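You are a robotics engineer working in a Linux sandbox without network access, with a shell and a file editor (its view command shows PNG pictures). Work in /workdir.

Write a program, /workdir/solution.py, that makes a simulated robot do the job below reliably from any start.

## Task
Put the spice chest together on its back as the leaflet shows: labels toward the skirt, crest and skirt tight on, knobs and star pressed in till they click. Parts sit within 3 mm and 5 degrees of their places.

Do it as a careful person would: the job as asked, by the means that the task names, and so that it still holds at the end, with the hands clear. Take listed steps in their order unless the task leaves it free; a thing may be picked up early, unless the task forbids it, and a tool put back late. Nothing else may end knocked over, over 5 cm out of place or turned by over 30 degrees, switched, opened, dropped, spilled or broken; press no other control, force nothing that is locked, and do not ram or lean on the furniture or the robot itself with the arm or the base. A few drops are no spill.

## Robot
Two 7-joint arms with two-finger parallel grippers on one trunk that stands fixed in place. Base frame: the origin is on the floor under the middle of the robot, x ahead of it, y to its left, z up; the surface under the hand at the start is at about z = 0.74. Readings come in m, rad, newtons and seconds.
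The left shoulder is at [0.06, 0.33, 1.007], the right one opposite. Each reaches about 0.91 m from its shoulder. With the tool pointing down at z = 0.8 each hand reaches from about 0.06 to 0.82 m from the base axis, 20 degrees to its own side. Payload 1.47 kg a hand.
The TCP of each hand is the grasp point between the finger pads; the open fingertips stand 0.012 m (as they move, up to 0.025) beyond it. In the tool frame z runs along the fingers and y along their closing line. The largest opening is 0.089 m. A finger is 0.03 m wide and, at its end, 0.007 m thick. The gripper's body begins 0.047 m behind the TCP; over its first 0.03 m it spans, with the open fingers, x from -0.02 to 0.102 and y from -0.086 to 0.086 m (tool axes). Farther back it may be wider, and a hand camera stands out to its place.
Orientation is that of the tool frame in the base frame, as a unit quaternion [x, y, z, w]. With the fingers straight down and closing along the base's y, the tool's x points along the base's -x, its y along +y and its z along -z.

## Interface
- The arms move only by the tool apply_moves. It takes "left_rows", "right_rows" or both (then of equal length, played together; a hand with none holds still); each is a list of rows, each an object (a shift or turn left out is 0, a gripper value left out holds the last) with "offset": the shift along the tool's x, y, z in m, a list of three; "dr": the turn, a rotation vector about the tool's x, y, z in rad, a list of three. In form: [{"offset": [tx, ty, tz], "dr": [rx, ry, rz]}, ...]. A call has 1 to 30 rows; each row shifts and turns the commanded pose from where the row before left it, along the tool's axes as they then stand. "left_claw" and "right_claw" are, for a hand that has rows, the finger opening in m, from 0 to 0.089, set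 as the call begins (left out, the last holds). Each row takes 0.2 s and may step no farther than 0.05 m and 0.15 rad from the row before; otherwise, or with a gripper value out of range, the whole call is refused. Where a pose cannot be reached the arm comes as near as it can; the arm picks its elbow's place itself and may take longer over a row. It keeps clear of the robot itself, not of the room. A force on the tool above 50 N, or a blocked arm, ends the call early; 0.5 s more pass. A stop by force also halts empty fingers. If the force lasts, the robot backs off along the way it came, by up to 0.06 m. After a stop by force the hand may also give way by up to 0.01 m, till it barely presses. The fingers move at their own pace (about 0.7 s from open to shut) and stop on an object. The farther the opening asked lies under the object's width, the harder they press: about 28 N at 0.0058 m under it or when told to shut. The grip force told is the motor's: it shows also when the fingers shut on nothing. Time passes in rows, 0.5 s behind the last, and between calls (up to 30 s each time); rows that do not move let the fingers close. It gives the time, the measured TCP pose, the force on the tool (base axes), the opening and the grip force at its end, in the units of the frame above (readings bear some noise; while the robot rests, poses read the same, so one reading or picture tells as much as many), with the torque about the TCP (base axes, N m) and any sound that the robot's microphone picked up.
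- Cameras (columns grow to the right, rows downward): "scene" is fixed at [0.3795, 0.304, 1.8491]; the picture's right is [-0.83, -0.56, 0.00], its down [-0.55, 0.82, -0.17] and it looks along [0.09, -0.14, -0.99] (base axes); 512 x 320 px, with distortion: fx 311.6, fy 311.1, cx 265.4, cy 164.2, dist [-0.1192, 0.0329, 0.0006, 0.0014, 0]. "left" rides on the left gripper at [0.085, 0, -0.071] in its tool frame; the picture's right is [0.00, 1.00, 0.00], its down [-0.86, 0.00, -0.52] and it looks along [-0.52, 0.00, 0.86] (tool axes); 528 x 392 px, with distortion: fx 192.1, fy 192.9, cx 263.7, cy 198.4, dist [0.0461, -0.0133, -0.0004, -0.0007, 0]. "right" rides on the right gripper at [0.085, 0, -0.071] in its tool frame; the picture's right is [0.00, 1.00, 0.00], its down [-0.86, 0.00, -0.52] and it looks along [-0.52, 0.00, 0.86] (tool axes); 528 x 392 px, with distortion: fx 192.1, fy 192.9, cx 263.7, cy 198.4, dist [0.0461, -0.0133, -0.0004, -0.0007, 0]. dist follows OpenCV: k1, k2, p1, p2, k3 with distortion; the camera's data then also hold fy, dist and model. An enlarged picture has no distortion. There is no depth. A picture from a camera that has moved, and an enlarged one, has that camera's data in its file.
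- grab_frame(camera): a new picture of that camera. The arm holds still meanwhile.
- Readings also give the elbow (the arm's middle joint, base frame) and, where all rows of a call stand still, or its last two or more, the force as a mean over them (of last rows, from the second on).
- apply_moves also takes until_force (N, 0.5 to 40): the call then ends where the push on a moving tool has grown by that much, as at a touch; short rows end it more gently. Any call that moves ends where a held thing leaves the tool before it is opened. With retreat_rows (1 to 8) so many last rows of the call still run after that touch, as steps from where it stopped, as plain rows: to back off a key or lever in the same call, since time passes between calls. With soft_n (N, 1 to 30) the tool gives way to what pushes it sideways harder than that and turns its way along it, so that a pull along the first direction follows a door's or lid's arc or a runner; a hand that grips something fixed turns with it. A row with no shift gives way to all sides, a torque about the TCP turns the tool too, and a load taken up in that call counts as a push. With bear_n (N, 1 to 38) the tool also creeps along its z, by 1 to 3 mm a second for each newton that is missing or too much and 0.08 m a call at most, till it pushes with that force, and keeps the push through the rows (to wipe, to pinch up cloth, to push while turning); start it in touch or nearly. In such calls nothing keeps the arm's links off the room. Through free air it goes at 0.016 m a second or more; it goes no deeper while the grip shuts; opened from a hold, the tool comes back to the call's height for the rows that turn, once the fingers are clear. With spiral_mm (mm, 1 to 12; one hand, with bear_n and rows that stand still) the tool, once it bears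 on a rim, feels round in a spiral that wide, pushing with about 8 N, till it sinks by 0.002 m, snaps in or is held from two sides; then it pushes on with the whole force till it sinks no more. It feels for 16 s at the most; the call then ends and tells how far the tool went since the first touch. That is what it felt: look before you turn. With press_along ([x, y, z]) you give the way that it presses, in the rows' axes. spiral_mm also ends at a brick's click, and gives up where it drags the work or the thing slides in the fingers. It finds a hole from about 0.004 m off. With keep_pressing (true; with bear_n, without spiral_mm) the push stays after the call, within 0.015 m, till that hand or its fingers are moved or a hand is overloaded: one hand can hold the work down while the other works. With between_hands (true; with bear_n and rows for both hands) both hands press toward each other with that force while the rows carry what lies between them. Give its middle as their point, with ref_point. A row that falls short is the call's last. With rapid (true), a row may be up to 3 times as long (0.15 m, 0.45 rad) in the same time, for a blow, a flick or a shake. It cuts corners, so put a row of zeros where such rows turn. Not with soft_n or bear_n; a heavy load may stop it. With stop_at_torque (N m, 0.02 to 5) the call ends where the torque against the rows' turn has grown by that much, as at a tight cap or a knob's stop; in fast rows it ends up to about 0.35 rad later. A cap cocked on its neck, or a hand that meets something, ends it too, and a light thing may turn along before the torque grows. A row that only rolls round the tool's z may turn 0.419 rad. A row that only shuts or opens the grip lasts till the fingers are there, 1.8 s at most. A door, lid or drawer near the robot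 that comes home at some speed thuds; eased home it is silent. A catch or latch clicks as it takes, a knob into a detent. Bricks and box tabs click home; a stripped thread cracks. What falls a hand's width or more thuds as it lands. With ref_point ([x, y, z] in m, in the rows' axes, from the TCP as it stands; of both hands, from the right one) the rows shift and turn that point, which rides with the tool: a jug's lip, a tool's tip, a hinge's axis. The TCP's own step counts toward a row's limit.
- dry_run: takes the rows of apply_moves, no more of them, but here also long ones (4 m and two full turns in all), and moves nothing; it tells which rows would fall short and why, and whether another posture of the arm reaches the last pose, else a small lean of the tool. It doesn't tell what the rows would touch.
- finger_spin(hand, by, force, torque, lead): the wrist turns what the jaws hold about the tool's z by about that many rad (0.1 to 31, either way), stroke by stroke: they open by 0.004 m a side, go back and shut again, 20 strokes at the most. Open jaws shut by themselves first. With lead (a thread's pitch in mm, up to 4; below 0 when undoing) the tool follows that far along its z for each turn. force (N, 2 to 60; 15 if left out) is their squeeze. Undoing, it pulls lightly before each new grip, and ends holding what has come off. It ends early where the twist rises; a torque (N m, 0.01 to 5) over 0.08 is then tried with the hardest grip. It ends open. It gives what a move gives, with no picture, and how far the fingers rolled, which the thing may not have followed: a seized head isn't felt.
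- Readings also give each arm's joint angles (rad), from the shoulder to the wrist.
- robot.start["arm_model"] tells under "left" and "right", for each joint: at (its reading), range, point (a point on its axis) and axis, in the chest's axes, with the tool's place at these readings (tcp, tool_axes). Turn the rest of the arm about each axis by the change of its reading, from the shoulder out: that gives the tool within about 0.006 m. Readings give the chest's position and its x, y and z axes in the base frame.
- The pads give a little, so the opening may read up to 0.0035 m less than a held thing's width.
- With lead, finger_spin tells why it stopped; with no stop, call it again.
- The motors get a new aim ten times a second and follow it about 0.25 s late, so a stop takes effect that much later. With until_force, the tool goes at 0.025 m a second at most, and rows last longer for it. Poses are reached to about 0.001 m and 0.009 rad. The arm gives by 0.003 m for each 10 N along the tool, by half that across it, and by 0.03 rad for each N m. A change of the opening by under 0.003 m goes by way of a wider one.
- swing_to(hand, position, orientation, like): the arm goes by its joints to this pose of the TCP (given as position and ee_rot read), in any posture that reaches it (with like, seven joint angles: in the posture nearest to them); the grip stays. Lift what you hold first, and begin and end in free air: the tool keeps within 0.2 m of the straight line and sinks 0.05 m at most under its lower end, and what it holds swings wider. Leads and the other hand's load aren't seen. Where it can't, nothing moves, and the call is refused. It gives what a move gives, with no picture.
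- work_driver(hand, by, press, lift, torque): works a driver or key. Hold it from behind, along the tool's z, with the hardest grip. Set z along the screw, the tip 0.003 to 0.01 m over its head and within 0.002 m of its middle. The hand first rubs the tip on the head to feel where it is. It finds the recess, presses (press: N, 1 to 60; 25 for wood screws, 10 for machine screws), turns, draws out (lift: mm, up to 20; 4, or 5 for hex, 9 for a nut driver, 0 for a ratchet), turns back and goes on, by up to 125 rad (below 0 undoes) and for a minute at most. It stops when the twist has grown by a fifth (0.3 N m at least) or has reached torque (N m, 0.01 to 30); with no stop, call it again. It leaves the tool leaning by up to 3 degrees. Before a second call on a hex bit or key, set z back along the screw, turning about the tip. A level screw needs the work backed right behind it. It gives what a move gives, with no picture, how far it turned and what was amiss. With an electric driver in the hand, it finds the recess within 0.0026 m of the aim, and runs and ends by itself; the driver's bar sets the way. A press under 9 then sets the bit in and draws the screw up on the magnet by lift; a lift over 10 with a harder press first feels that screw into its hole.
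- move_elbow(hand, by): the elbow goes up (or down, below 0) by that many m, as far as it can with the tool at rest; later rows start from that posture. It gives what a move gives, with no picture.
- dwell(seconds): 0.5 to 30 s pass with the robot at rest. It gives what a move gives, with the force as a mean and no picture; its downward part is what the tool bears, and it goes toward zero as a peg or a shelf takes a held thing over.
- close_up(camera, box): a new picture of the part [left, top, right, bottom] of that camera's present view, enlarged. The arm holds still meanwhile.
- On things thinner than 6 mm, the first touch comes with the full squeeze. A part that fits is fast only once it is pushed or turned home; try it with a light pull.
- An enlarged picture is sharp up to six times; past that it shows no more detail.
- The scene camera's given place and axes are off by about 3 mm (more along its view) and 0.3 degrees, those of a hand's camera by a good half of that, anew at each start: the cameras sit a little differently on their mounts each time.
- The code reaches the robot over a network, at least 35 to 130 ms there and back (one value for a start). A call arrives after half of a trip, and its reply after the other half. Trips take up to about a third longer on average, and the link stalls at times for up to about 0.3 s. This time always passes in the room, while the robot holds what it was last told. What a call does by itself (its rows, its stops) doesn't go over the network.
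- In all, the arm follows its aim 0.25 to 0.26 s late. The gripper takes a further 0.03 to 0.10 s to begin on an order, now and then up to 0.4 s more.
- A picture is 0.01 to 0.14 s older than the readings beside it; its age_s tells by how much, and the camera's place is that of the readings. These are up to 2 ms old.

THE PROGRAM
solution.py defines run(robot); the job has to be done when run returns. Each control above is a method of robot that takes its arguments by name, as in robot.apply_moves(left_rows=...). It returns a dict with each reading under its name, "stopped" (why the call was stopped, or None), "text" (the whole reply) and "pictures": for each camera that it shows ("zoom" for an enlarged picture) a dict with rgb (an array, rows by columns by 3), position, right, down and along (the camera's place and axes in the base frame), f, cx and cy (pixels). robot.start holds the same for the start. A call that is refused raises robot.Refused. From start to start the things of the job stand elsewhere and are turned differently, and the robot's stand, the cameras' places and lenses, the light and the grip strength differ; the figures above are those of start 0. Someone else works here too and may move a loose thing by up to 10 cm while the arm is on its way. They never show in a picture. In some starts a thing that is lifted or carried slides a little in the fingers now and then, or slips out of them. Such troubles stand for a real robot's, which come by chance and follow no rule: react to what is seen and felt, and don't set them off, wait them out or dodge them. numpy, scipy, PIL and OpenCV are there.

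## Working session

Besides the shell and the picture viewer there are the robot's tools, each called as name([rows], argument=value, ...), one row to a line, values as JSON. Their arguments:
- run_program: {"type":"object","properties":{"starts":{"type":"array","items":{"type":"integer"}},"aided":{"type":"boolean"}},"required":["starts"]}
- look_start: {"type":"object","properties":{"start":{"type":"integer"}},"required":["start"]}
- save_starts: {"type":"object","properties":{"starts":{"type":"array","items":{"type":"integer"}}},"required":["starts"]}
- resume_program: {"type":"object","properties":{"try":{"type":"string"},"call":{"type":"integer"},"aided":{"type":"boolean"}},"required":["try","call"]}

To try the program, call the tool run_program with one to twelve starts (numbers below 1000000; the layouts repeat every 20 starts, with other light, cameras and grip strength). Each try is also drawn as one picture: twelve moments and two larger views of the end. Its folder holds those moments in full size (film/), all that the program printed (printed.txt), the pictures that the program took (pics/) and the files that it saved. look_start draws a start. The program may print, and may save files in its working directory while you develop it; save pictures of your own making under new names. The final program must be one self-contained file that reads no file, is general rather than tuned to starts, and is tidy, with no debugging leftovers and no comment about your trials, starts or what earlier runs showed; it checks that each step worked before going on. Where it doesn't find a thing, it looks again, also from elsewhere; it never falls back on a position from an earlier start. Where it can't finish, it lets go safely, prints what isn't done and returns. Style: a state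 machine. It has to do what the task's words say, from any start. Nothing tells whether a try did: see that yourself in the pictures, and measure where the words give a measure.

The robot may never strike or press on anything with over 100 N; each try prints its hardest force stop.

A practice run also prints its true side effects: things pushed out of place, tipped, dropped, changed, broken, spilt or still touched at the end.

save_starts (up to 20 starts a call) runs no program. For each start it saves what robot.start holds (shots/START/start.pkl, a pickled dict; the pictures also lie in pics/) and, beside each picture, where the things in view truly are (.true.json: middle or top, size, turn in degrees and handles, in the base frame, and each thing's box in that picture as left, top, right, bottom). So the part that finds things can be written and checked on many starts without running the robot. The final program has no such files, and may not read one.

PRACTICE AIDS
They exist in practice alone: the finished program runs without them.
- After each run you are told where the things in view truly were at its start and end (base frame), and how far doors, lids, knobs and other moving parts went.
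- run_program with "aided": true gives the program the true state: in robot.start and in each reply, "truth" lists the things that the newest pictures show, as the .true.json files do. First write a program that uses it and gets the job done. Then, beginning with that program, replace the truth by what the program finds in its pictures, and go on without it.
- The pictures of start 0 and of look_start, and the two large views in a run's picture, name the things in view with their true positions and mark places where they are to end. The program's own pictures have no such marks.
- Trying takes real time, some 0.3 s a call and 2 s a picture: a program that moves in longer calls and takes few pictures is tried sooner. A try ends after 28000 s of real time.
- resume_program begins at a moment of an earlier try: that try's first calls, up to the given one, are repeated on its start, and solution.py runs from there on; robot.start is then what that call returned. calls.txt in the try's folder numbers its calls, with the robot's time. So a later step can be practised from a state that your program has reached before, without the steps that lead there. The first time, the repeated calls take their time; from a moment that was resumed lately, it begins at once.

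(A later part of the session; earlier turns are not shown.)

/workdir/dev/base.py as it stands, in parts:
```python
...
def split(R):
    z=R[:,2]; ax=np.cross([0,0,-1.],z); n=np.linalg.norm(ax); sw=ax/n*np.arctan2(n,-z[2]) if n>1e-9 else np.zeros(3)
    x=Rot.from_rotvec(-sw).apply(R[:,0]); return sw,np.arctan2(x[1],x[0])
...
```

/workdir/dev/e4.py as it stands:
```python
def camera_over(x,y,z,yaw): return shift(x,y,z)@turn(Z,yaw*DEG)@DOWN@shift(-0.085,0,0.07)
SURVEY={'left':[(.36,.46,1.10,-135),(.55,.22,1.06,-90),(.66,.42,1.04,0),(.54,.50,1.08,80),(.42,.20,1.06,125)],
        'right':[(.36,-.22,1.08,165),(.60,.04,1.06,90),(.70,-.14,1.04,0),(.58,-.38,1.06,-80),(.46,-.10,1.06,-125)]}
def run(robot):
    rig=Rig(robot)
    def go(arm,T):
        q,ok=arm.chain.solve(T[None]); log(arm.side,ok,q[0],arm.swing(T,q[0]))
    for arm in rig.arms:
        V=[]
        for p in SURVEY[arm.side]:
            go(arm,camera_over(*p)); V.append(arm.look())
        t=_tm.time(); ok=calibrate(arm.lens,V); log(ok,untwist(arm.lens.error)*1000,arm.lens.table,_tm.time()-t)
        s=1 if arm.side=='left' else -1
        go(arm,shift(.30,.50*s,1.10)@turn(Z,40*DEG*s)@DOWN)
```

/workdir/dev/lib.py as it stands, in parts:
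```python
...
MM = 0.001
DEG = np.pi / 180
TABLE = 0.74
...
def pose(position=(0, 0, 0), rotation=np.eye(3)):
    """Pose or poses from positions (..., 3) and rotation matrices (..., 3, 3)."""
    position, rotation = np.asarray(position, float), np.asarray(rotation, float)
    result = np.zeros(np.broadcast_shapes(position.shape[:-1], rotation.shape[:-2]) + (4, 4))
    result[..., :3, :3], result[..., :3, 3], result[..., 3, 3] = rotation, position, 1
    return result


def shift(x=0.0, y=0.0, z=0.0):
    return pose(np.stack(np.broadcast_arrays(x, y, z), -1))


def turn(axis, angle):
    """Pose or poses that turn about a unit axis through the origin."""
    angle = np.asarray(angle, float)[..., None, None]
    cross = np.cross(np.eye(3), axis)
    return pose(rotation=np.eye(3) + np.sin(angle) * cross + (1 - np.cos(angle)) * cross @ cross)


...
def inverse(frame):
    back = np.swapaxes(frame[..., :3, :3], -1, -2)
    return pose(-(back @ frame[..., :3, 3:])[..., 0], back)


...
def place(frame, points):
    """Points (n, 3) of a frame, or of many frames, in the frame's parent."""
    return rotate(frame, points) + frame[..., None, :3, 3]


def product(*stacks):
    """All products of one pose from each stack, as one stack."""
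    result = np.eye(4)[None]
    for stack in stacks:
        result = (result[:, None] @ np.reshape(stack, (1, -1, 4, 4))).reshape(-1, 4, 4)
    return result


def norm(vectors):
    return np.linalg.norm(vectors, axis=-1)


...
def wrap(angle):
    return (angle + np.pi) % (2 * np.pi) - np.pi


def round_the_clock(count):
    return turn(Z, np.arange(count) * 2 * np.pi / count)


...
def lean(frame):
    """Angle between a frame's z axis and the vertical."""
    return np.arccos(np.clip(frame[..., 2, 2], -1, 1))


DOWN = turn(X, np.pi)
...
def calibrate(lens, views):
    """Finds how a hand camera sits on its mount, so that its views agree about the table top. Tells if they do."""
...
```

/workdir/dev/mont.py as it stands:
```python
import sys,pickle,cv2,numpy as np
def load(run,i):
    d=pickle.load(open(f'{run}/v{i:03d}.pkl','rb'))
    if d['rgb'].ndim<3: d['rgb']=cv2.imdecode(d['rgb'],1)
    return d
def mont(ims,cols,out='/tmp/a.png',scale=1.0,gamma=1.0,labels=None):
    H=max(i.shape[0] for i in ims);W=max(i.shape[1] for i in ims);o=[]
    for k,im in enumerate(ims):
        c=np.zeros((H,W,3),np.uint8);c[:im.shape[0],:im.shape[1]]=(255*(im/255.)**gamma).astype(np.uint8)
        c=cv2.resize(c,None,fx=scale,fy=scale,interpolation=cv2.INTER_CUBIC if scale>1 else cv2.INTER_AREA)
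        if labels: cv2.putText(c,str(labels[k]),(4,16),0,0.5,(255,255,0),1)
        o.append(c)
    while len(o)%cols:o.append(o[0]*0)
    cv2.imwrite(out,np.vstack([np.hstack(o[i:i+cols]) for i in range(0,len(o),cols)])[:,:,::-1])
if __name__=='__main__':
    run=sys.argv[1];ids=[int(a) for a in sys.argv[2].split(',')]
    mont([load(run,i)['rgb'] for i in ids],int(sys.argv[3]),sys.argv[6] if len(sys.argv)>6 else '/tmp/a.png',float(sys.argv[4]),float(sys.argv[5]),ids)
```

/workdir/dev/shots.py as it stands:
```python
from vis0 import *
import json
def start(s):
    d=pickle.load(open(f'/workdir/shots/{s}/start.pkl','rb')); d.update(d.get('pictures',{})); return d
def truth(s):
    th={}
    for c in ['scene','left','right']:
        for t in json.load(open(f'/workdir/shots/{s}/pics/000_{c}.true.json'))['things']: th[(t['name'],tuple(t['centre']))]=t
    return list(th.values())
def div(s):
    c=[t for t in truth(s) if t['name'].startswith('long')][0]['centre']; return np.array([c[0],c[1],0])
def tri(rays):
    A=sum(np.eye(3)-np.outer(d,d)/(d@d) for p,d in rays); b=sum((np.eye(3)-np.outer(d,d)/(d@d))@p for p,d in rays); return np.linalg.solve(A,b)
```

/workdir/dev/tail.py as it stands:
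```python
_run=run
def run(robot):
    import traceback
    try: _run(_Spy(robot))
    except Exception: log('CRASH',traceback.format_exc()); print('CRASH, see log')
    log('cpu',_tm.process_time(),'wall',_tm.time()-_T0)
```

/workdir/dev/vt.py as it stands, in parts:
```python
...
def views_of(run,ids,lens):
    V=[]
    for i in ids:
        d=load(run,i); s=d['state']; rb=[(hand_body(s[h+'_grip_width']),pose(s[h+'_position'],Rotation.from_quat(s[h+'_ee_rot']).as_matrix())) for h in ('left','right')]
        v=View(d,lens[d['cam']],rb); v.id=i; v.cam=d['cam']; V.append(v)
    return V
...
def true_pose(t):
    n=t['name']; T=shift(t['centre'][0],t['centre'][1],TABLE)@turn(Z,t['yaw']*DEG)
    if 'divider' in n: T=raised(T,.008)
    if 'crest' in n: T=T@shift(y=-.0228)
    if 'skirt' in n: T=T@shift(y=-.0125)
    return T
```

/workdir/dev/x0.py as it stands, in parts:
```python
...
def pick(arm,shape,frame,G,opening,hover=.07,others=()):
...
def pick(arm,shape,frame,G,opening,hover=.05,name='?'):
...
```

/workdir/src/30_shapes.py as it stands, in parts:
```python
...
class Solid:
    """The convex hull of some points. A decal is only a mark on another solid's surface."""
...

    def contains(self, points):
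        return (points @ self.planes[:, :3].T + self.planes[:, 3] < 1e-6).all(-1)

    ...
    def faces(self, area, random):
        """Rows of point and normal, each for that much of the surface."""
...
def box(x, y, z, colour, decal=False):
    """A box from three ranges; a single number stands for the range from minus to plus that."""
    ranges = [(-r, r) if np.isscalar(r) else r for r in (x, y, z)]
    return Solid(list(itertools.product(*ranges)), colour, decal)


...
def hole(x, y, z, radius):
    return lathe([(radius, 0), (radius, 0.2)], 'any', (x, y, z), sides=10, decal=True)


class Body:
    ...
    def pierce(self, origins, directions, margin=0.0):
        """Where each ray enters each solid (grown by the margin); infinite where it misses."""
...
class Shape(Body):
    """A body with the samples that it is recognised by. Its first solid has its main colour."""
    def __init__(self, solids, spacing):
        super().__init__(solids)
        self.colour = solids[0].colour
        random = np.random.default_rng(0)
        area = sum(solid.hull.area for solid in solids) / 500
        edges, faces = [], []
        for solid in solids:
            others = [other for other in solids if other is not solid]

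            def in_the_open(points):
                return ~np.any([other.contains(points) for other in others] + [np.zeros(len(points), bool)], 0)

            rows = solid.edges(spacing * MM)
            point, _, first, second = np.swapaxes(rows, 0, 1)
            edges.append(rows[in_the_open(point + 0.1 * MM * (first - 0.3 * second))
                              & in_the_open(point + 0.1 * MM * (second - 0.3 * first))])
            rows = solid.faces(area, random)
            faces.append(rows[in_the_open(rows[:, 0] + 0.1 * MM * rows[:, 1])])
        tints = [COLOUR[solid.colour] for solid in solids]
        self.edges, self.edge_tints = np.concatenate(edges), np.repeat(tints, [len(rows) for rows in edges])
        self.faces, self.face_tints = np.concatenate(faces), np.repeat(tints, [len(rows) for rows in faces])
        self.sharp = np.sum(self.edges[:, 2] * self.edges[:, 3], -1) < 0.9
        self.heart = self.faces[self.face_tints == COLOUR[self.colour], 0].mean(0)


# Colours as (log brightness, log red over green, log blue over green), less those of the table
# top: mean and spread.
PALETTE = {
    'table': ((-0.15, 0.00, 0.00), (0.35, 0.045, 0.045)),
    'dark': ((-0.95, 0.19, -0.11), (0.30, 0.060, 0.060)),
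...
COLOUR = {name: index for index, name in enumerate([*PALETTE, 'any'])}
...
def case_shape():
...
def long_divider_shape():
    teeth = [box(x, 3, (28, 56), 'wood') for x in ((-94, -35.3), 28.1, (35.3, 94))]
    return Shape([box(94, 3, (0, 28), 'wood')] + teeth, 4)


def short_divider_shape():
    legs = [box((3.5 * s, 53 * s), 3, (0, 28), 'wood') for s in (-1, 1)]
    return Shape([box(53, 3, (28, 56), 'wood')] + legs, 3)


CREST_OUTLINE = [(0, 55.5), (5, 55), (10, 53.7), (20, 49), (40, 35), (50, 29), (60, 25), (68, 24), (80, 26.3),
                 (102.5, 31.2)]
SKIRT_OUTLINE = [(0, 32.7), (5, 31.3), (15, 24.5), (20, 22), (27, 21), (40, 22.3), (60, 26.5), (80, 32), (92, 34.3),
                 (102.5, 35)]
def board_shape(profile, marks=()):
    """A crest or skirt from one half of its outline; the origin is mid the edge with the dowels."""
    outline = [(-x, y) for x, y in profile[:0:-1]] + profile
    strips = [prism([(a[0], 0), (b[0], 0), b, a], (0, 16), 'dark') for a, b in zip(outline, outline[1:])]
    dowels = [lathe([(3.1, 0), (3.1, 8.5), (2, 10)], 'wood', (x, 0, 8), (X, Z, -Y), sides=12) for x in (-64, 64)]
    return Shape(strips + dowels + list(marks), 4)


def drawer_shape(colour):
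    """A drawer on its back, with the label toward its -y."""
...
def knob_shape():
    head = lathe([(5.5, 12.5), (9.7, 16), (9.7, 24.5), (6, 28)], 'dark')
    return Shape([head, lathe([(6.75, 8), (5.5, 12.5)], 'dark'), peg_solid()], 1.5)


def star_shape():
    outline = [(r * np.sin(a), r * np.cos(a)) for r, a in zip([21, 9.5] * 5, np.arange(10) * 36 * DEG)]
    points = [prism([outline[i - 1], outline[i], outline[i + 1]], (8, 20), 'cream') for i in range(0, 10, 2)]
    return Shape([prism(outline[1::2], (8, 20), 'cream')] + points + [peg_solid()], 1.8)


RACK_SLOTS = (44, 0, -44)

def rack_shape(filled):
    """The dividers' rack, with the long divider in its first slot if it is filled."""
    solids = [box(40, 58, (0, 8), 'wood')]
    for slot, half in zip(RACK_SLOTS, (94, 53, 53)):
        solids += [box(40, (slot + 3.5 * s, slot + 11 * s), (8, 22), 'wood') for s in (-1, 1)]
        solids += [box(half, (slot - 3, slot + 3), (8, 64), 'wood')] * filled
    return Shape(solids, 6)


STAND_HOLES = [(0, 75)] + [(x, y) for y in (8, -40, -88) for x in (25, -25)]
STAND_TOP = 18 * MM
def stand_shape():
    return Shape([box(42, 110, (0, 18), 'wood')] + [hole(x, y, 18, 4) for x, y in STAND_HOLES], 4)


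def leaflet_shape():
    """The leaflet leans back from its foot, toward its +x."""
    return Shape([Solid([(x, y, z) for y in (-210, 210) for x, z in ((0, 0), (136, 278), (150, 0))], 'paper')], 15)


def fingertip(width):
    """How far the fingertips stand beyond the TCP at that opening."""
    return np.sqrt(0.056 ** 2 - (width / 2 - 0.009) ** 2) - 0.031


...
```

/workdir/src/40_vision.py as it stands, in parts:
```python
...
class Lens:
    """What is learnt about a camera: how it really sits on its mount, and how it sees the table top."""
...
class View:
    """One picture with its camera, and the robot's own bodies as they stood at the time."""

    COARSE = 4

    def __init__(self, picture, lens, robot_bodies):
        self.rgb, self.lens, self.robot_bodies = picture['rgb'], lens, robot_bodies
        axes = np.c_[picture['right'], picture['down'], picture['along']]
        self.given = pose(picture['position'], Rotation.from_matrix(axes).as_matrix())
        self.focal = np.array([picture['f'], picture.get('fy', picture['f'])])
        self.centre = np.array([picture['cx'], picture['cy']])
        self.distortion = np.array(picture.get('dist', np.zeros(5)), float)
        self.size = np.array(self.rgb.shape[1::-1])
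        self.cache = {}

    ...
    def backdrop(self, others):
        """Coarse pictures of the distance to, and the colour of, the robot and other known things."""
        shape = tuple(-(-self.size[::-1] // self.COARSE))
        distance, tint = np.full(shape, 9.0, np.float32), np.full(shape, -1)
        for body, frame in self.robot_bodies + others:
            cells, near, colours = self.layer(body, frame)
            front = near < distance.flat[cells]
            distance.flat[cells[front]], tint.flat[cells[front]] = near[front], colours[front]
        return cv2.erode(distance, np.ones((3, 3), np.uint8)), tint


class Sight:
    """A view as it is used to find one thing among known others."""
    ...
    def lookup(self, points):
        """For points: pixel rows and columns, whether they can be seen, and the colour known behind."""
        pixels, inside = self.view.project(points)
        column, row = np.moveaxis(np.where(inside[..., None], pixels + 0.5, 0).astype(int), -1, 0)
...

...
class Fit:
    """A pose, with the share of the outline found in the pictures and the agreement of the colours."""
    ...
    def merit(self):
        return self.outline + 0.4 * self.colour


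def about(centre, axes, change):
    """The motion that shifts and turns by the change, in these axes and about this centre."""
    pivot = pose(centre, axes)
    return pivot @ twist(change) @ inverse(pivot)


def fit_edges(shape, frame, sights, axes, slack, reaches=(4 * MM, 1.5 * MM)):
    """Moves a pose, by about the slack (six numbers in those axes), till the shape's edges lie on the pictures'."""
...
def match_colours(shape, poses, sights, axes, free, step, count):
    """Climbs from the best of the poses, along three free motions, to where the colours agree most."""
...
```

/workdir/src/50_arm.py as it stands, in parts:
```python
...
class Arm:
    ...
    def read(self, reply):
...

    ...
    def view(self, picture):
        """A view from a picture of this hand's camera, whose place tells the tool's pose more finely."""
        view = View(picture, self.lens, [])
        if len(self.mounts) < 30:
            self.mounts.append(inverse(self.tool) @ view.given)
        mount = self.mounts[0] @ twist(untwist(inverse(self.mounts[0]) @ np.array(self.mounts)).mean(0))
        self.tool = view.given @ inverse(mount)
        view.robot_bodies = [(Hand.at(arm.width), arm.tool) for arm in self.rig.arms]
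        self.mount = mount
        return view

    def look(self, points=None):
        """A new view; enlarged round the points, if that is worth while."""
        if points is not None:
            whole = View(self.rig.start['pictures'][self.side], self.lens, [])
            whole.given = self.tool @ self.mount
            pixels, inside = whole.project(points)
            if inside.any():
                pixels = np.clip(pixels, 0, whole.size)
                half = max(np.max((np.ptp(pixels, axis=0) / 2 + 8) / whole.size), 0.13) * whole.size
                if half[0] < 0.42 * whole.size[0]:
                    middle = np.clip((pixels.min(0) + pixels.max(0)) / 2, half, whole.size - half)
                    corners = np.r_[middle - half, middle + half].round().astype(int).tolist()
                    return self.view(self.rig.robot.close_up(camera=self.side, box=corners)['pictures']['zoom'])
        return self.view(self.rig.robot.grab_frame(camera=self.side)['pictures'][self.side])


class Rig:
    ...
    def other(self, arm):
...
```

View /tmp/a.png

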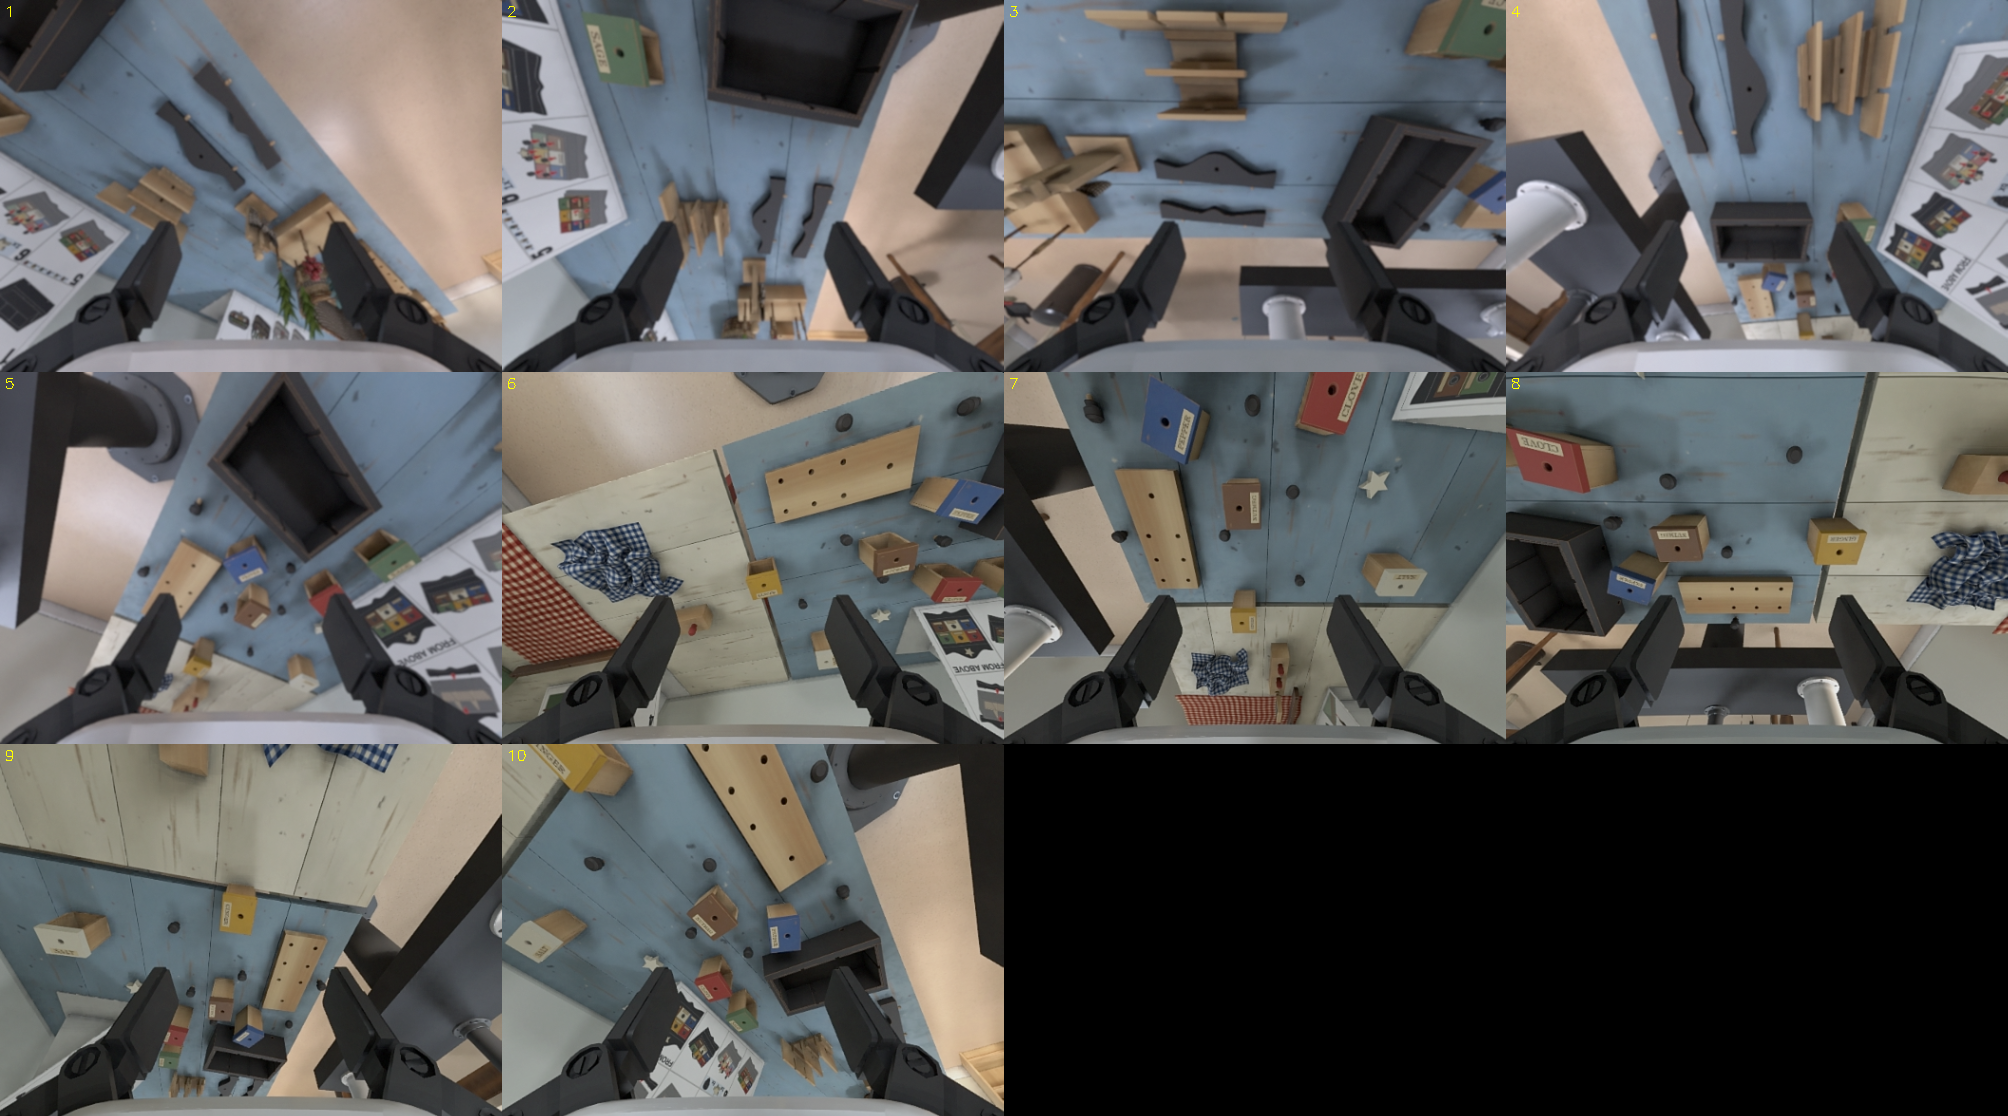

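```bash
cd /workdir
python - <<'E'
import re
p='/workdir/src/30_shapes.py'; s=open(p).read()
s=s.replace('''    def contains(self, points):''','''    def moved(self, frame):
        return Solid(place(frame, self.hull.points) / MM, self.colour, self.decal)

    def contains(self, points):''')
s=s.replace('''        self.colour = solids[0].colour
        random''','''        self.solids, self.spacing, self.colour = solids, spacing, solids[0].colour
        random''')
s=s.replace('''COLOUR[self.colour], 0].mean(0)
''','''COLOUR[self.colour], 0].mean(0)

    def joined(self, pieces):
        """This shape together with others, given as pairs of shape and pose."""
        return Shape(self.solids + [solid.moved(frame) for shape, frame in pieces for solid in shape.solids],
                     self.spacing)
''')
s=s.replace('''[(0, 55.5), (5, 55), (10, 53.7)''','''[(0, 56), (5, 55.4), (10, 53.9)''').replace('''[(0, 32.7), (5, 31.3)''','''[(0, 33.8), (5, 31.3)''')
a=s.index('def rack_shape'); b=s.index('STAND_HOLES =')
s=s[:a]+'''def rack_shape():
    rails = [box(40, (slot + 3.5 * s, slot + 11 * s), (8, 22), 'wood') for slot in RACK_SLOTS for s in (-1, 1)]
    return Shape([box(40, 58, (0, 8), 'wood')] + rails, 6)


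'''+s[b:]
open(p,'w').write(s)
E
cat > src/55_parts.py <<'E'


# ---------------------------------------------------------------------------------------------
# The parts, and how they can be gripped
# ---------------------------------------------------------------------------------------------

@dataclass(eq=False)
class Grip:
    """The tool's pose in a part's frame, the width between the pads, and the price of using it."""
    tool: np.ndarray
    width: float
    cost: float = 0.0


def pinches(point, width, yaws, tilts, depth, side=0, cost=0.0):
    """Grips round a point that lies so deep behind the fingertips and so far off their middle (mm, degrees)."""
    tools = product(pose(np.multiply(point, MM)), turn(Z, np.radians(yaws)), DOWN, turn(Y, np.radians(tilts)),
                    shift(side * MM, 0, depth * MM - fingertip(width * MM)))
    return [Grip(tool, width * MM, cost) for tool in tools]


def either_way(*angles):
    return sorted({sign * angle for angle in angles for sign in (-1, 1)})


@dataclass(eq=False)
class Kind:
    """What parts of one sort have in common."""
    shape: Shape
    symmetry: int = 1               # it looks the same in so many turns about its z axis
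    tumbles: tuple = ()             # other ways to lie than upright: degrees about its x, after a turn about its z
    grips: tuple = ()
    give: tuple = (Z, 0)            # closing fingers may turn it about this axis by up to so many degrees

    def __post_init__(self):
        self.twins = round_the_clock(self.symmetry)
        rests = np.array([turn(X, tilt * DEG) @ turn(Z, spin * DEG) for tilt, spin in ((0, 0), *self.tumbles)])
        self.rests = shift(z=-place(rests, self.shape.corners)[..., 2].min(-1)) @ rests


def drawer_kind(colour):
    tilts = either_way(0, 15, 30, 45, 60, 75, 90)
    grips = (pinches((0, 0, 62), 50, (0, 180), tilts, 5) + pinches((0, 0, 62), 60, (90, 270), tilts, 5, cost=0.05)
             + pinches((0, 0, 25), 55.8, (90, 270), either_way(135, 180), 10, cost=0.3))
    return Kind(drawer_shape(colour), tumbles=((88, 0), (88, 90), (88, 180), (88, 270), (180, 0)), grips=grips,
                give=(Z, 20))


def knob_kind():
    tilts = np.arange(-165, 181, 15)
    grips = [grip for side in (0, -9, 9) for depth in (6.5, 4)
             for grip in pinches((0, 0, 20), 19.1, 0, tilts, depth, side, 0.01 * abs(side) + 0.04 * (6.5 - depth))]
    return Kind(knob_shape(), 24, ((72, 0), (90, 0), (137, 0), (180, 0)), grips)


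def star_kind():
    grips = (pinches((0, 2, 14), 37.9, (0, 180), 0, 4) + pinches((0, 2, 17), 37.9, (0, 180), (-15, 0, 15), 3.5, cost=0.1)
             + pinches((0, 2, 15), 37.9, (0, 180), either_way(30, 45, 60, 90, 120, 135, 150, 180), 6, cost=0.4))
    return Kind(star_shape(), 5, ((28.5, 0), (90, 0), (180, 0)), grips, (Z, 8))


def board_kind(outline, marks=()):
    apex = outline[0][1]
    return Kind(board_shape(outline, marks), grips=pinches((0, apex / 2, 9), apex, (0, 180), (-15, 0, 15), 5), give=(Z, 10))


def divider_kind(shape, middle):
    grips = pinches((middle, 0, 41), 6, (0, 180), (-15, 0, 15), 15)
    return Kind(shape, 2, ((90, 0),), grips, (X, 9))


def case_kind():
    return Kind(case_shape(), 2, grips=pinches((0, 57.5, 45), 14.8, (0, 180), (-15, 0, 15), 15))


class Thing:
    """Something on the table. One that sits in a host is part of the host's shape and moves with it."""

    def __init__(self, name, kind):
        self.name, self.kind = name, kind
        self.host, self.local, self.guests = None, None, []
        self.joined = None

    @property
    def root(self):
        return self.host.root if self.host else self

    @property
    def frame(self):
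        """Its pose, or None while that isn't known."""
        if self.host is None:
            return self.local
        return None if self.root.local is None else self.host.frame @ self.local

    @property
    def shape(self):
        if self.joined is None:
            pieces = [(guest.shape, guest.local) for guest in self.guests]
            self.joined = self.kind.shape.joined(pieces) if pieces else self.kind.shape
        return self.joined

    @property
    def middle(self):
        return place(self.frame, self.shape.middle[None])[0]

    def put(self, local, host=None):
        """Notes its pose: in the host's frame if it has one."""
        if self.host:
            self.host.guests.remove(self)
        if host:
            host.guests.append(self)
        for above in self.host, host:
            while above:
                above.joined, above = None, above.host
        self.host, self.local = host, local
E
cat > src/60_scene.py <<'E'


# ---------------------------------------------------------------------------------------------
# The scene: what stands where
# ---------------------------------------------------------------------------------------------

class Relief:
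    """Maps of the table, seen from above."""

    CELL = 2 * MM
    CORNER = np.array([0.05, -0.8])
    SIZE = (560, 880)

    @classmethod
    def cells(cls, points):
        index = ((points[..., :2] - np.float32(cls.CORNER)) / np.float32(cls.CELL) + 0.5).astype(np.int32)
        return np.clip(index[..., 0], 0, cls.SIZE[0] - 1), np.clip(index[..., 1], 0, cls.SIZE[1] - 1)

    @classmethod
    def points(cls, window, height):
        """The points of those cells that two slices pick."""
        x, y = [cls.CORNER[i] + np.arange(cls.SIZE[i])[window[i]] * cls.CELL for i in (0, 1)]
        return np.stack(np.broadcast_arrays(x[:, None], y, height), -1)

    @classmethod
    def window(cls, points, margin=0.0, stride=1):
        low, high = cls.cells(points.min(0) - margin), cls.cells(points.max(0) + margin)
        return tuple(slice(a, b + 1, stride) for a, b in zip(low, high))

    @classmethod
    def grown(cls, heights, margin):
        size = 2 * round(margin / cls.CELL) + 1
        return cv2.dilate(heights, cv2.getStructuringElement(cv2.MORPH_ELLIPSE, (size, size)))

    @classmethod
    def inside(cls, mask):
        """How far each cell lies inside the mask."""
        return cv2.distanceTransform(np.uint8(mask), cv2.DIST_L2, 5) * cls.CELL


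LEVEL = np.array([6, 6, 0.3, 0.5, 0.5, 80]) * MM
TUMBLED = np.array([6, 6, 3, 120, 120, 120]) * MM
EVERYWHERE = np.array([[0.2, -0.6, 0], [1.02, 0.8, 0]])


class Scene:
    """The things of the job, and the table that they stand on."""

    def __init__(self):
        self.leaflet = Thing('leaflet', Kind(leaflet_shape()))
        self.rack = Thing('rack', Kind(rack_shape()))
        self.stand = Thing('peg board', Kind(stand_shape()))
        self.case = Thing('case', case_kind())
        self.long = Thing('long divider', divider_kind(long_divider_shape(), 0))
        short, knob = divider_kind(short_divider_shape(), 25), knob_kind()
        self.shorts = [Thing('short divider', short) for _ in range(2)]
        self.crest = Thing('crest', board_kind(CREST_OUTLINE, [hole(0, 28.5, 16, 5)]))
        self.skirt = Thing('skirt', board_kind(SKIRT_OUTLINE))
        self.drawers = [Thing(colour + ' drawer', drawer_kind(colour))
                        for colour in ('red', 'yellow', 'green', 'blue', 'cream', 'brown')]
        self.star = Thing('star', star_kind())
        self.knobs = [Thing('knob', knob) for _ in range(6)]
        self.dividers, self.boards, self.pegs = [self.long, *self.shorts], [self.crest, self.skirt], [self.star, *self.knobs]
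        self.fixtures = [self.leaflet, self.rack, self.stand]
        self.things = [self.leaflet, self.case, self.rack, self.stand, *self.drawers, *self.boards, *self.dividers, *self.pegs]
        for divider, slot in zip(self.dividers, RACK_SLOTS):
            divider.put(shift(0, slot * MM, 8 * MM), self.rack)
        self.bare = np.zeros(Relief.SIZE, bool)
        self.unknown = np.zeros(Relief.SIZE, np.float32)
        self.patches = {}

    def standing(self, but=()):
        return [thing for thing in self.things if thing.host is None and thing.frame is not None and thing not in but]

    def patch(self, thing):
        """The window of the maps that a thing covers, and the heights of its top there."""
        key = thing.shape, thing.frame.tobytes()
        if self.patches.get(thing, (None,))[0] != key:
            window = Relief.window(place(thing.frame, thing.shape.corners), Relief.CELL)
            back = inverse(thing.frame)
            origins = place(back, Relief.points(window, TABLE + 1))
            depths = thing.shape.pierce(origins, -back[:3, 2], 0.5 * MM).min(-1)
            self.patches[thing] = key, window, TABLE + 1 - depths
        return self.patches[thing][1:]

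    def heights(self, but=()):
        heights = np.full(Relief.SIZE, TABLE, np.float32)
        for thing in self.standing(but):
            window, top = self.patch(thing)
            heights[window] = np.maximum(heights[window], top)
        return heights

    def map_table(self, views):
        """Finds the bare table top. Whatever else lies beside or behind it is taken to be tall."""
        points = Relief.points(np.s_[:, :], TABLE)
        votes = np.zeros(Relief.SIZE)
        for view in views:
            sight = Sight(view, [])
            steep = norm(points[..., :2] - sight.eye[:2]) < 1.5 * (sight.eye[2] - TABLE)
            votes += (sight.agreement(points, COLOUR['table'])[0] > 0.3) & steep
        seen = cv2.blur(np.float32(votes > 0), (9, 9)) > 0.7
        covered = Relief.grown(self.heights([self.leaflet]), 15 * MM) > TABLE
        ground = Relief.inside(Relief.inside(~(seen | covered)) < 20 * MM) > 20 * MM
        patches = ndimage.label(Relief.inside(ground) > 15 * MM)[0]
        self.bare = ground & (Relief.inside(patches != np.bincount(patches[patches > 0]).argmax()) < 20 * MM)
        in_front = np.cumsum(self.bare, 0) == 0
        in_front &= self.bare.any(0) | (np.arange(Relief.SIZE[0])[:, None] < np.median(self.bare.argmax(0)[self.bare.any(0)]))
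        self.unknown = TABLE + np.minimum(1.5 * Relief.inside(~self.bare & ~in_front), 0.17)

    def sights(self, thing, views):
        others = [(other.shape, other.frame) for other in self.standing([thing])]
        return [Sight(view, others + view.loads) for view in views]

    @staticmethod
    def clearest(sights, shape, frame, count=3):
        """The sights that show most of a shape in that pose."""
        points = place(frame, shape.faces[::5, 0])
        shown = np.array([sight.lookup(points)[2].mean() for sight in sights])
        worth = shown ** 2 / np.array([norm(sight.eye - points.mean(0)) for sight in sights])
        return [sights[i] for i in np.argsort(-worth)[:count] if shown[i] > 0.25 and worth[i] > 0.4 * worth.max()]

    def refit(self, thing, views, frame=None, slack=LEVEL):
        """Fits a thing near to where it should be. None if the views don't show that place."""
        frame = thing.frame if frame is None else frame
        sights = self.clearest(self.sights(thing, views), thing.shape, frame)
        return fit_edges(thing.shape, frame, sights, np.eye(3), slack) if sights else None

    def likely_places(self, thing, sights, region, count):
        """Points on the table, or on other things, round which the views show the thing's colour."""
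        shape = thing.shape
        stride = int(np.clip(shape.radius / 5 / Relief.CELL, 1, 6))
        window = Relief.window(region, 0, stride)
        floor = cv2.erode(self.heights([thing, self.leaflet]), np.ones((5, 5), np.uint8))[window]
        points = Relief.points(window, floor + shape.heart[2])
        votes, weights = 0, 0
        for sight in sights:
            agreement, telling = sight.agreement(points, COLOUR[shape.colour])
            weight = norm(points - sight.eye) ** -3
            votes, weights = votes + weight * agreement, weights + weight * telling
        share = np.float32(np.clip(votes / (weights + 3), 0, 1))
        blur = 0.3 * shape.radius / (stride * Relief.CELL)
        blob = cv2.GaussianBlur(share, (0, 0), blur) - 0.8 * cv2.GaussianBlur(share, (0, 0), 2.5 * blur)
        peaks = (blob == ndimage.maximum_filter(blob, int(4 * blur))) & (blob > 0.03)
        return (points[peaks] - shape.heart[2] * Z)[np.argsort(-blob[peaks])[:count]]

    def fit_at(self, thing, sights, point):
        """The best fit of a thing that lies in any way round a point of some level surface."""
        shape, kind = thing.shape, thing.kind
        rests = pose(-place(kind.rests, shape.heart[None])[:, 0] * (1, 1, 0)) @ kind.rests
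        sights = self.clearest(sights, shape, pose(point) @ rests[0])
        if not sights:
            return Fit(pose(point))
        step = 0.2 * shape.radius
        offsets = np.arange(-1, 2) * step
        places = pose(point) @ shift(offsets[:, None], offsets).reshape(-1, 4, 4)
        fits = []
        for i, rest in enumerate(rests):
            span = 2 * np.pi / (kind.symmetry if i == 0 and not thing.guests else 1)
            poses = product(places, turn(Z, np.arange(0, span - 0.01, 20 * DEG)), rest)
            frames = match_colours(shape, poses, sights, np.eye(3), [0, 1, 5], 0.7 * step, 4 if i == 0 else 2)
            fits += [fit_edges(shape, frame, sights, np.eye(3), LEVEL) for frame in frames]
            if max(fit.merit for fit in fits) > CONVINCING:
                break
        return max(fits, key=lambda fit: fit.merit)

    def hunt(self, things, views, region=EVERYWHERE):
        """Looks for things of one kind in a region, and notes where they are."""
        sights = self.sights(things[0], views)
        fits = []
        for point in self.likely_places(things[0], sights, region, len(things) + 4):
            fits.append(self.fit_at(things[0], sights, point))
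            if sum(fit.merit > CONVINCING for fit in fits) == len(things):
                break
        self.last = fits
        missing = list(things)
        for fit in sorted(fits, key=lambda fit: -fit.merit):
            taken = any(norm(thing.frame[:3, 3] - fit.frame[:3, 3]) < thing.shape.radius
                        for thing in things if thing not in missing)
            if missing and fit.good and not taken:
                missing.pop().put(fit.frame)

    def hunt_lost(self, views, region=EVERYWHERE):
        lost = [thing for thing in self.things if thing.host is None and thing.frame is None]
        for _, group in itertools.groupby(lost, lambda thing: thing.shape):
            self.hunt(list(group), views, region)
E
python - <<'E'
p='/workdir/src/40_vision.py'; s=open(p).read()
s=s.replace('''        return self.outline + 0.4 * self.colour
''','''        return self.outline + 0.4 * self.colour

    @property
    def good(self):
        return self.outline > 0.45 and self.colour > 0.2 and self.merit > 0.68


CONVINCING = 1.05
''')
s=s.replace('''    def __init__(self, picture, lens, robot_bodies):
        self.rgb, self.lens, self.robot_bodies = picture['rgb'], lens, robot_bodies
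''','''    def __init__(self, picture, lens):
        self.rgb, self.lens = picture['rgb'], lens
        self.hands, self.loads = [], []
''').replace('self.robot_bodies + others','self.hands + others').replace("and the robot's own bodies as they stood at the time","and the hands and their loads as they stood at the time")
open(p,'w').write(s)
p='/workdir/src/50_arm.py'; s=open(p).read()
s=s.replace('View(picture, self.lens, [])','View(picture, self.lens)').replace("[self.side], self.lens, [])","[self.side], self.lens)").replace('view.robot_bodies =','view.hands =')
open(p,'w').write(s)
p='/workdir/dev/vt.py'; s=open(p).read()
s=s.replace("v=View(d,lens[d['cam']],rb);","v=View(d,lens[d['cam']]); v.hands=rb; v.truth=d.get('truth');")
s+='''
def run_dir(n): return {0:'/workdir/runs/013_start0',14:'/workdir/runs/008_start14'}.get(n,f'/workdir/runs/014_start{n}')
def survey(run):
    import os
    lens={'left':Lens(),'right':Lens()}; V=views_of(run,range(1,11),lens)
    f=run+'/lens.pkl'
    if os.path.exists(f):
        for h,(e,t) in pickle.load(open(f,'rb')).items(): lens[h].error,lens[h].table=e,t
    else:
        for h in lens: calibrate(lens[h],[v for v in V if v.cam==h])
        pickle.dump({h:(l.error,l.table) for h,l in lens.items()},open(f,'wb'))
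    return V,lens
def show(T): return np.r_[T[:3,3]*1000,np.arctan2(T[1,0],T[0,0])/DEG,lean(T)/DEG].round(1).tolist()
'''
open(p,'w').write(s)
E
cat > dev/d1.py <<'E'
from vt import *
import sys
verbose=len(sys.argv)>2
for n in map(int,sys.argv[1].split(',')):
    V,lens=survey(run_dir(n)); t0=time.process_time(); S=Scene(); 
    T={(t['name'],tuple(t['centre'])):t for v in V for t in (v.truth or truth(n))}.values()
    lost=[t for t in S.things if t.host is None]; out=[]
    for _,g in itertools.groupby(lost,lambda t:t.shape):
        g=list(g); t1=time.process_time(); S.hunt(g,V)
        key=g[0].name.split()[0]; errs=[]
        for th in g:
            if th.frame is None: errs.append('LOST'); continue
            F=th.frame if key!='rack' else S.long.frame
            c=[t for t in T if {'rack':'long'}.get(key,key) in t['name']]
            if not c: errs.append(show(F)); continue
            mid=F[:3,3] if key!='knob' else th.middle
            t=min(c,key=lambda t:norm(true_pose(t)[:2,3]-mid[:2])); P=true_pose(t)
            sym=S.long.kind.symmetry if key=='rack' else th.kind.symmetry
            dy=wrap(sym*(np.arctan2(F[1,0],F[0,0])-t['yaw']*DEG))/sym/DEG
            errs.append((round(norm(P[:2,3]-mid[:2])*1000,1),round(dy) if key!='knob' else (round(lean(F)/DEG),t['tilt'])))
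        bad=any(e=='LOST' or (isinstance(e,tuple) and (e[0]>3 or (abs(e[1])>3 if key!='knob' else abs(e[1][0]-e[1][1])>10))) for e in errs)
        if verbose or bad or key in('leaflet','star'): print(n,key,errs,[(round(float(f.outline),2),round(float(f.colour),2)) for f in S.last],round(time.process_time()-t1,1))
    S.map_table(V); print(n,'cpu',round(time.process_time()-t0,1))
    pickle.dump({'frames':[t.local for t in S.things],'bare':S.bare,'unknown':S.unknown},open(f'/tmp/scene{n}.pkl','wb'))
E
python dev/build.py dbg.py e4.py tail.py; cd dev; python d1.py 2 v 2>&1 | sed 's/np.float64//g'
```

```text
2 leaflet [[805.1, 280.9, 740.0, -5.7, 0.0]] [(0.69, 0.9), (0.82, 0.66)] 1.0
2 case [((0.5), 0)] [(0.68, 0.94)] 0.5
2 rack [((0.6), 0)] [(0.17, 0.32), (0.76, 0.76)] 1.4
2 peg [[439.1, -100.2, 740.0, -0.0, 0.0]] [(0.92, 0.9)] 0.5
2 red [((0.3), 0)] [(0.81, 0.8)] 0.4
2 yellow [((1.0), -1)] [(0.78, 0.73)] 0.3
2 green [((0.8), 1)] [(0.75, 0.79)] 0.4
2 blue [((0.2), 0)] [(0.73, 0.73), (0.69, -0.33), (0.64, -0.24)] 3.2
2 cream [((1.2), 0)] [(0.8, 0.91)] 0.4
2 brown [((0.5), 0)] [(0.83, 0.76)] 0.3
2 crest [((0.8), 0)] [(0.34, 0.87), (0.8, 0.84)] 0.9
2 skirt [((0.3), 0)] [(0.35, 0.92), (0.39, 0.87), (0.36, 0.91), (0.39, 0.88), (0.77, 0.91)] 2.6
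2 star [[779.5, -9.4, 740.0, 32.2, 0.0]] [(0.88, 0.56)] 0.5
2 knob [((0.2), (72, 72)), ((115.6), (0, 0)), ((1.0), (0, 0)), ((1.2), (0, 0)), ((0.6), (0, 0)), ((0.9), (0, 0))] [(0.82, 0.82), (0.81, 0.76), (0.91, 0.92), (0.88, 0.73), (0.89, 0.76), (0.79, 0.8)] 1.2
2 cpu 15.1
```

```bash
cd /workdir/dev; export OMP_NUM_THREADS=1 OPENBLAS_NUM_THREADS=1; (python d1.py 0,1,3,4,5 > /tmp/o1 2>&1 & python d1.py 6,7,8,9,10,14 > /tmp/o2 2>&1; wait); cat /tmp/o1 /tmp/o2 | sed 's/np.float64//g; s/[()]//g' | cut -c1-330
```

```text
0 leaflet [[1045.6, -321.5, 740.0, 0.2, 0.0]] [0.73, 0.93] 0.6
0 star [[521.4, 61.3, 740.2, -11.0, 0.0]] [0.79, 0.55, 0.22, 0.88, 0.2, 0.84, 0.2, 0.8, 0.19, 0.91] 3.4
0 knob [0.3, 137, 137, 0.6, 0, 0, 0.1, 0, 0, 54.7, 0, 0, 102.4, 0, 0, 0.3, 0, 0] [0.89, 0.92, 0.88, 0.93, 0.88, 0.79, 0.89, 0.9, 0.9, 0.98, 0.84, 0.74] 1.5
0 cpu 18.7
1 leaflet [[11.6, -364.6, 740.0, 0.1, 0.0]] [0.21, 0.34, 0.36, 0.23, 0.39, 0.75, 0.68, 0.21, 0.42, 0.32] 1.9
1 star [[477.7, 294.4, 740.1, -7.1, 0.0]] [0.75, 0.64, 0.11, 0.85, 0.18, 0.87, 0.13, 0.89, 0.13, 0.92] 3.5
1 knob [0.6, 0, 0, 199.4, 0, 0, 0.9, 0, 0, 0.3, 0, 0, 0.7, 0, 0, 0.0, 0, 0] [0.86, 0.83, 0.86, 0.86, 0.83, 0.88, 0.85, 0.78, 0.88, 0.66, 0.81, 0.81] 1.2
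1 cpu 24.6
3 leaflet [[791.9, 168.6, 740.1, 0.3, 0.0]] [0.77, 0.68, 0.79, 0.18, 0.26, 0.17, 0.65, 0.28, 0.2, 0.33] 1.7
3 skirt ['LOST'] [0.38, 0.9, 0.32, 0.91, 0.38, 0.92, 0.4, 0.9, 0.27, 0.36] 2.5
3 star ['LOST'] [0.19, 0.9, 0.19, 0.7, 0.18, 0.81, 0.2, 0.87, 0.18, 0.8] 3.2
3 knob [67.7, 0, 0, 0.9, 0, 0, 1.4, 0, 0, 0.9, 0, 0, 2.1, 0, 0, 151.5, 0, 0] [0.86, 0.91, 0.84, 0.66, 0.86, 0.95, 0.74, 0.33, 0.91, 0.58, 0.87, 0.39, 0.51, 0.31, 0.48, 0.45, 0.24, 0.89, 0.4, 0.75] 4.0
3 cpu 25.9
4 leaflet [[1245.2, 567.8, 740.0, -179.1, 0.0]] [0.47, 0.85, 0.5, 0.55, 0.55, 0.89, 0.44, 0.05, 0.79, -0.01] 1.9
4 skirt [995.9, -50] [0.36, 0.89, 0.36, 0.87, 0.57, 0.4, 0.43, 0.89, 0.37, 0.89] 2.3
4 star [[425.5, -173.2, 740.0, 23.6, 0.0]] [0.69, 0.53, 0.18, 0.88, 0.13, 0.85, 0.12, 0.94, 0.17, 0.6] 3.7
4 knob [0.8, 0, 0, 115.9, 0, 0, 0.9, 0, 0, 0.8, 0, 0, 0.1, 0, 0, 0.5, 0, 0] [0.85, 0.68, 0.82, 0.74, 0.79, 0.71, 0.78, 0.74, 0.8, 0.46, 0.73, 0.7, 0.26, 0.86, 0.46, 0.84, 0.5, 0.67, 0.4, 0.88] 3.9
4 cpu 27.1
5 leaflet [[1246.0, -255.8, 740.0, 178.3, 0.0]] [0.71, 0.65, 0.38, 0.39, 0.54, 0.58, 0.54, 0.37, 0.38, 0.16] 1.7
5 skirt ['LOST'] [0.42, 0.91, 0.43, 0.92, 0.34, 0.91, 0.45, 0.88, 0.27, 0.64] 2.4
5 star [[525.9, 177.8, 740.0, 0.5, 0.0]] [0.77, 0.54, 0.12, 0.91, 0.12, 0.91, 0.09, 0.95, 0.19, 0.88] 3.8
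5 knob ['LOST', 0.9, 0, 0, 290.1, 0, 0, 1.1, 0, 0, 1.4, 0, 0, 88.9, 0, 0] [0.84, 0.88, 0.86, 0.9, 0.85, 0.86, 0.76, 0.62, 0.8, 0.77, 0.44, 0.86, 0.36, 0.85, 0.35, 0.75, 0.3, 0.84, 0.37, 0.89] 4.2
5 cpu 33.1
6 leaflet [[1047.4, -316.0, 740.0, 0.4, 0.0]] [0.71, 0.91] 0.6
6 star [[661.7, -51.0, 740.1, 41.8, 0.0]] [0.79, 0.73] 0.3
6 knob [0.2, 0, 0, 59.2, 0, 0, 0.2, 0, 0, 0.4, 72, 90, 1.2, 0, 0, 0.6, 0, 0] [0.74, 0.77, 0.91, 0.75, 0.78, 0.64, 0.75, 0.83, 0.76, 0.73, 0.76, 0.77, 0.41, 0.7, 0.36, 0.65, 0.23, 0.84, 0.42, 0.3] 3.9
6 cpu 22.4
7 leaflet [[867.6, 91.3, 740.1, 2.7, 0.0]] [0.88, 0.6] 0.6
7 star [[457.9, 115.9, 740.2, 12.8, 0.0]] [0.73, 0.5, 0.12, 0.93, 0.16, 0.87, 0.11, 0.93, 0.12, 0.93] 3.4
7 knob [0.9, 0, 0, 0.2, 0, 0, 90.9, 0, 0, 0.9, 0, 0, 0.2, 0, 0, 0.6, 0, 0] [0.81, 0.69, 0.84, 0.71, 0.79, 0.79, 0.79, 0.89, 0.79, 0.56, 0.75, 0.51, 0.45, 0.41, 0.31, 0.65, 0.4, 0.33, 0.52, 0.59] 3.6
7 cpu 23.3
8 leaflet [[11.4, -253.3, 740.0, 0.1, 0.0]] [0.33, 0.65, 0.85, 0.35, 0.22, 0.35, 0.41, -0.28, 0.45, 0.13] 1.6
8 star [[466.1, -338.2, 740.1, -10.4, 0.0]] [0.69, 0.62, 0.15, 0.87, 0.12, 0.93, 0.11, 0.98, 0.1, 0.89] 3.7
8 knob [219.3, 90, 0, 1.2, 0, 0, 1.2, 0, 0, 0.6, 0, 0, 146.1, 0, 0, 0.9, 0, 0] [0.85, 0.86, 0.88, 0.9, 0.83, 0.73, 0.88, 0.87, 0.86, 0.78, 0.48, 0.61, 0.35, 0.91, 0.36, 0.93, 0.5, 0.64, 0.42, 0.52] 3.2
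8 cpu 23.8
9 leaflet [[11.1, -195.2, 740.0, 0.1, 0.0]] [0.65, 0.85, 0.81, 0.63] 1.0
9 star [[461.5, 179.1, 740.0, 32.9, 0.0]] [0.79, 0.62, 0.14, 0.89, 0.15, 0.81, 0.12, 0.96, 0.11, 0.92] 3.7
9 knob [0.9, 0, 0, 133.4, 0, 0, 0.2, 0, 0, 108.6, 0, 0, 0.1, 0, 0, 1.1, 0, 0] [0.8, 0.91, 0.82, 0.68, 0.77, 0.88, 0.84, 0.62, 0.87, 0.53, 0.78, 0.75] 1.1
9 cpu 23.6
10 leaflet [[10.7, -212.1, 740.0, 0.1, 0.0]] [0.66, 0.92, 0.86, 0.44, 0.68, 0.66, 0.32, 0.65, 0.6, -0.17] 2.0
10 star [[379.6, 340.4, 740.0, 67.5, 0.0]] [0.81, 0.3, 0.23, 0.78, 0.22, 0.79, 0.12, 0.91, 0.19, 0.85] 4.1
10 knob [72.5, 72, 0, 0.3, 0, 0, 0.2, 0, 0, 137.2, 0, 0, 0.4, 0, 0, 51.9, 0, 0] [0.88, 0.87, 0.88, 0.85, 0.88, 0.85, 0.85, 0.9, 0.89, 0.91, 0.4, 0.85, 0.44, 0.57, 0.51, 0.41, 0.48, 0.59, 0.42, 0.38] 3.3
10 cpu 28.7
14 leaflet [[1195.4, -147.2, 740.0, -178.8, 0.0]] [0.53, 0.6, 0.33, 0.45, 0.15, 0.39, 0.54, 0.29, 0.48, 0.07] 1.3
14 star [[423.2, 77.6, 740.1, 70.0, 0.0]] [0.79, 0.59, 0.16, 0.73, 0.21, 0.85, 0.2, 0.74, 0.15, 0.8] 3.3
14 knob [0.3, 0, 0, 213.6, 0, 0, 0.3, 0, 0, 0.6, 0, 0, 193.2, 0, 0, 0.7, 0, 0] [0.83, 0.9, 0.88, 0.93, 0.86, 0.74, 0.86, 0.74, 0.81, 0.58, 0.82, 0.8, 0.5, 0.66, 0.62, 0.49, 0.45, 0.6, 0.41, 0.47] 3.8
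14 cpu 33.6
```

```bash
cd /workdir/dev; cat > d2.py <<'E'
from vt import *
import sys
def ortho(V,z=TABLE+.012):
    P=Relief.points(np.s_[75:490,100:800],z); acc=np.zeros(P.shape); w=np.zeros(P.shape[:2])
    for v in V:
        s=Sight(v,[]); r,c,seen,_=s.lookup(P); k=seen*norm(P-s.eye)**-30.
        acc+=v.rgb[r,c]*k[...,None]; w+=k
    return (acc/(w[...,None]+1e-9)).astype(np.uint8)
if __name__=='__main__':
  ims=[]
  for n in map(int,sys.argv[1].split(',')):
    V,lens=survey(run_dir(n)); S=Scene(); d=pickle.load(open(f'/tmp/scene{n}.pkl','rb'))
    im=ortho(V).copy()
    for t,f in zip(S.things,d['frames']): t.local=f
    for t in S.standing():
        c=np.stack(Relief.cells(place(t.frame,t.shape.corners))[::-1],-1)-(100,75)
        cv2.polylines(im,[cv2.convexHull(c.astype(np.int32))],True,(255,0,255),1)
    b=d['bare'][75:490,100:800].astype(np.uint8); im[cv2.morphologyEx(b,cv2.MORPH_GRADIENT,np.ones((2,2),np.uint8))>0]=(0,255,0)
    ims.append(im[::-1,::-1])
  mont(ims,int(sys.argv[2]),scale=float(sys.argv[3]),gamma=.8,labels=sys.argv[1].split(','))
E
python d2.py 3,5,8,10 2 1.3
```

```text
(no output)
```

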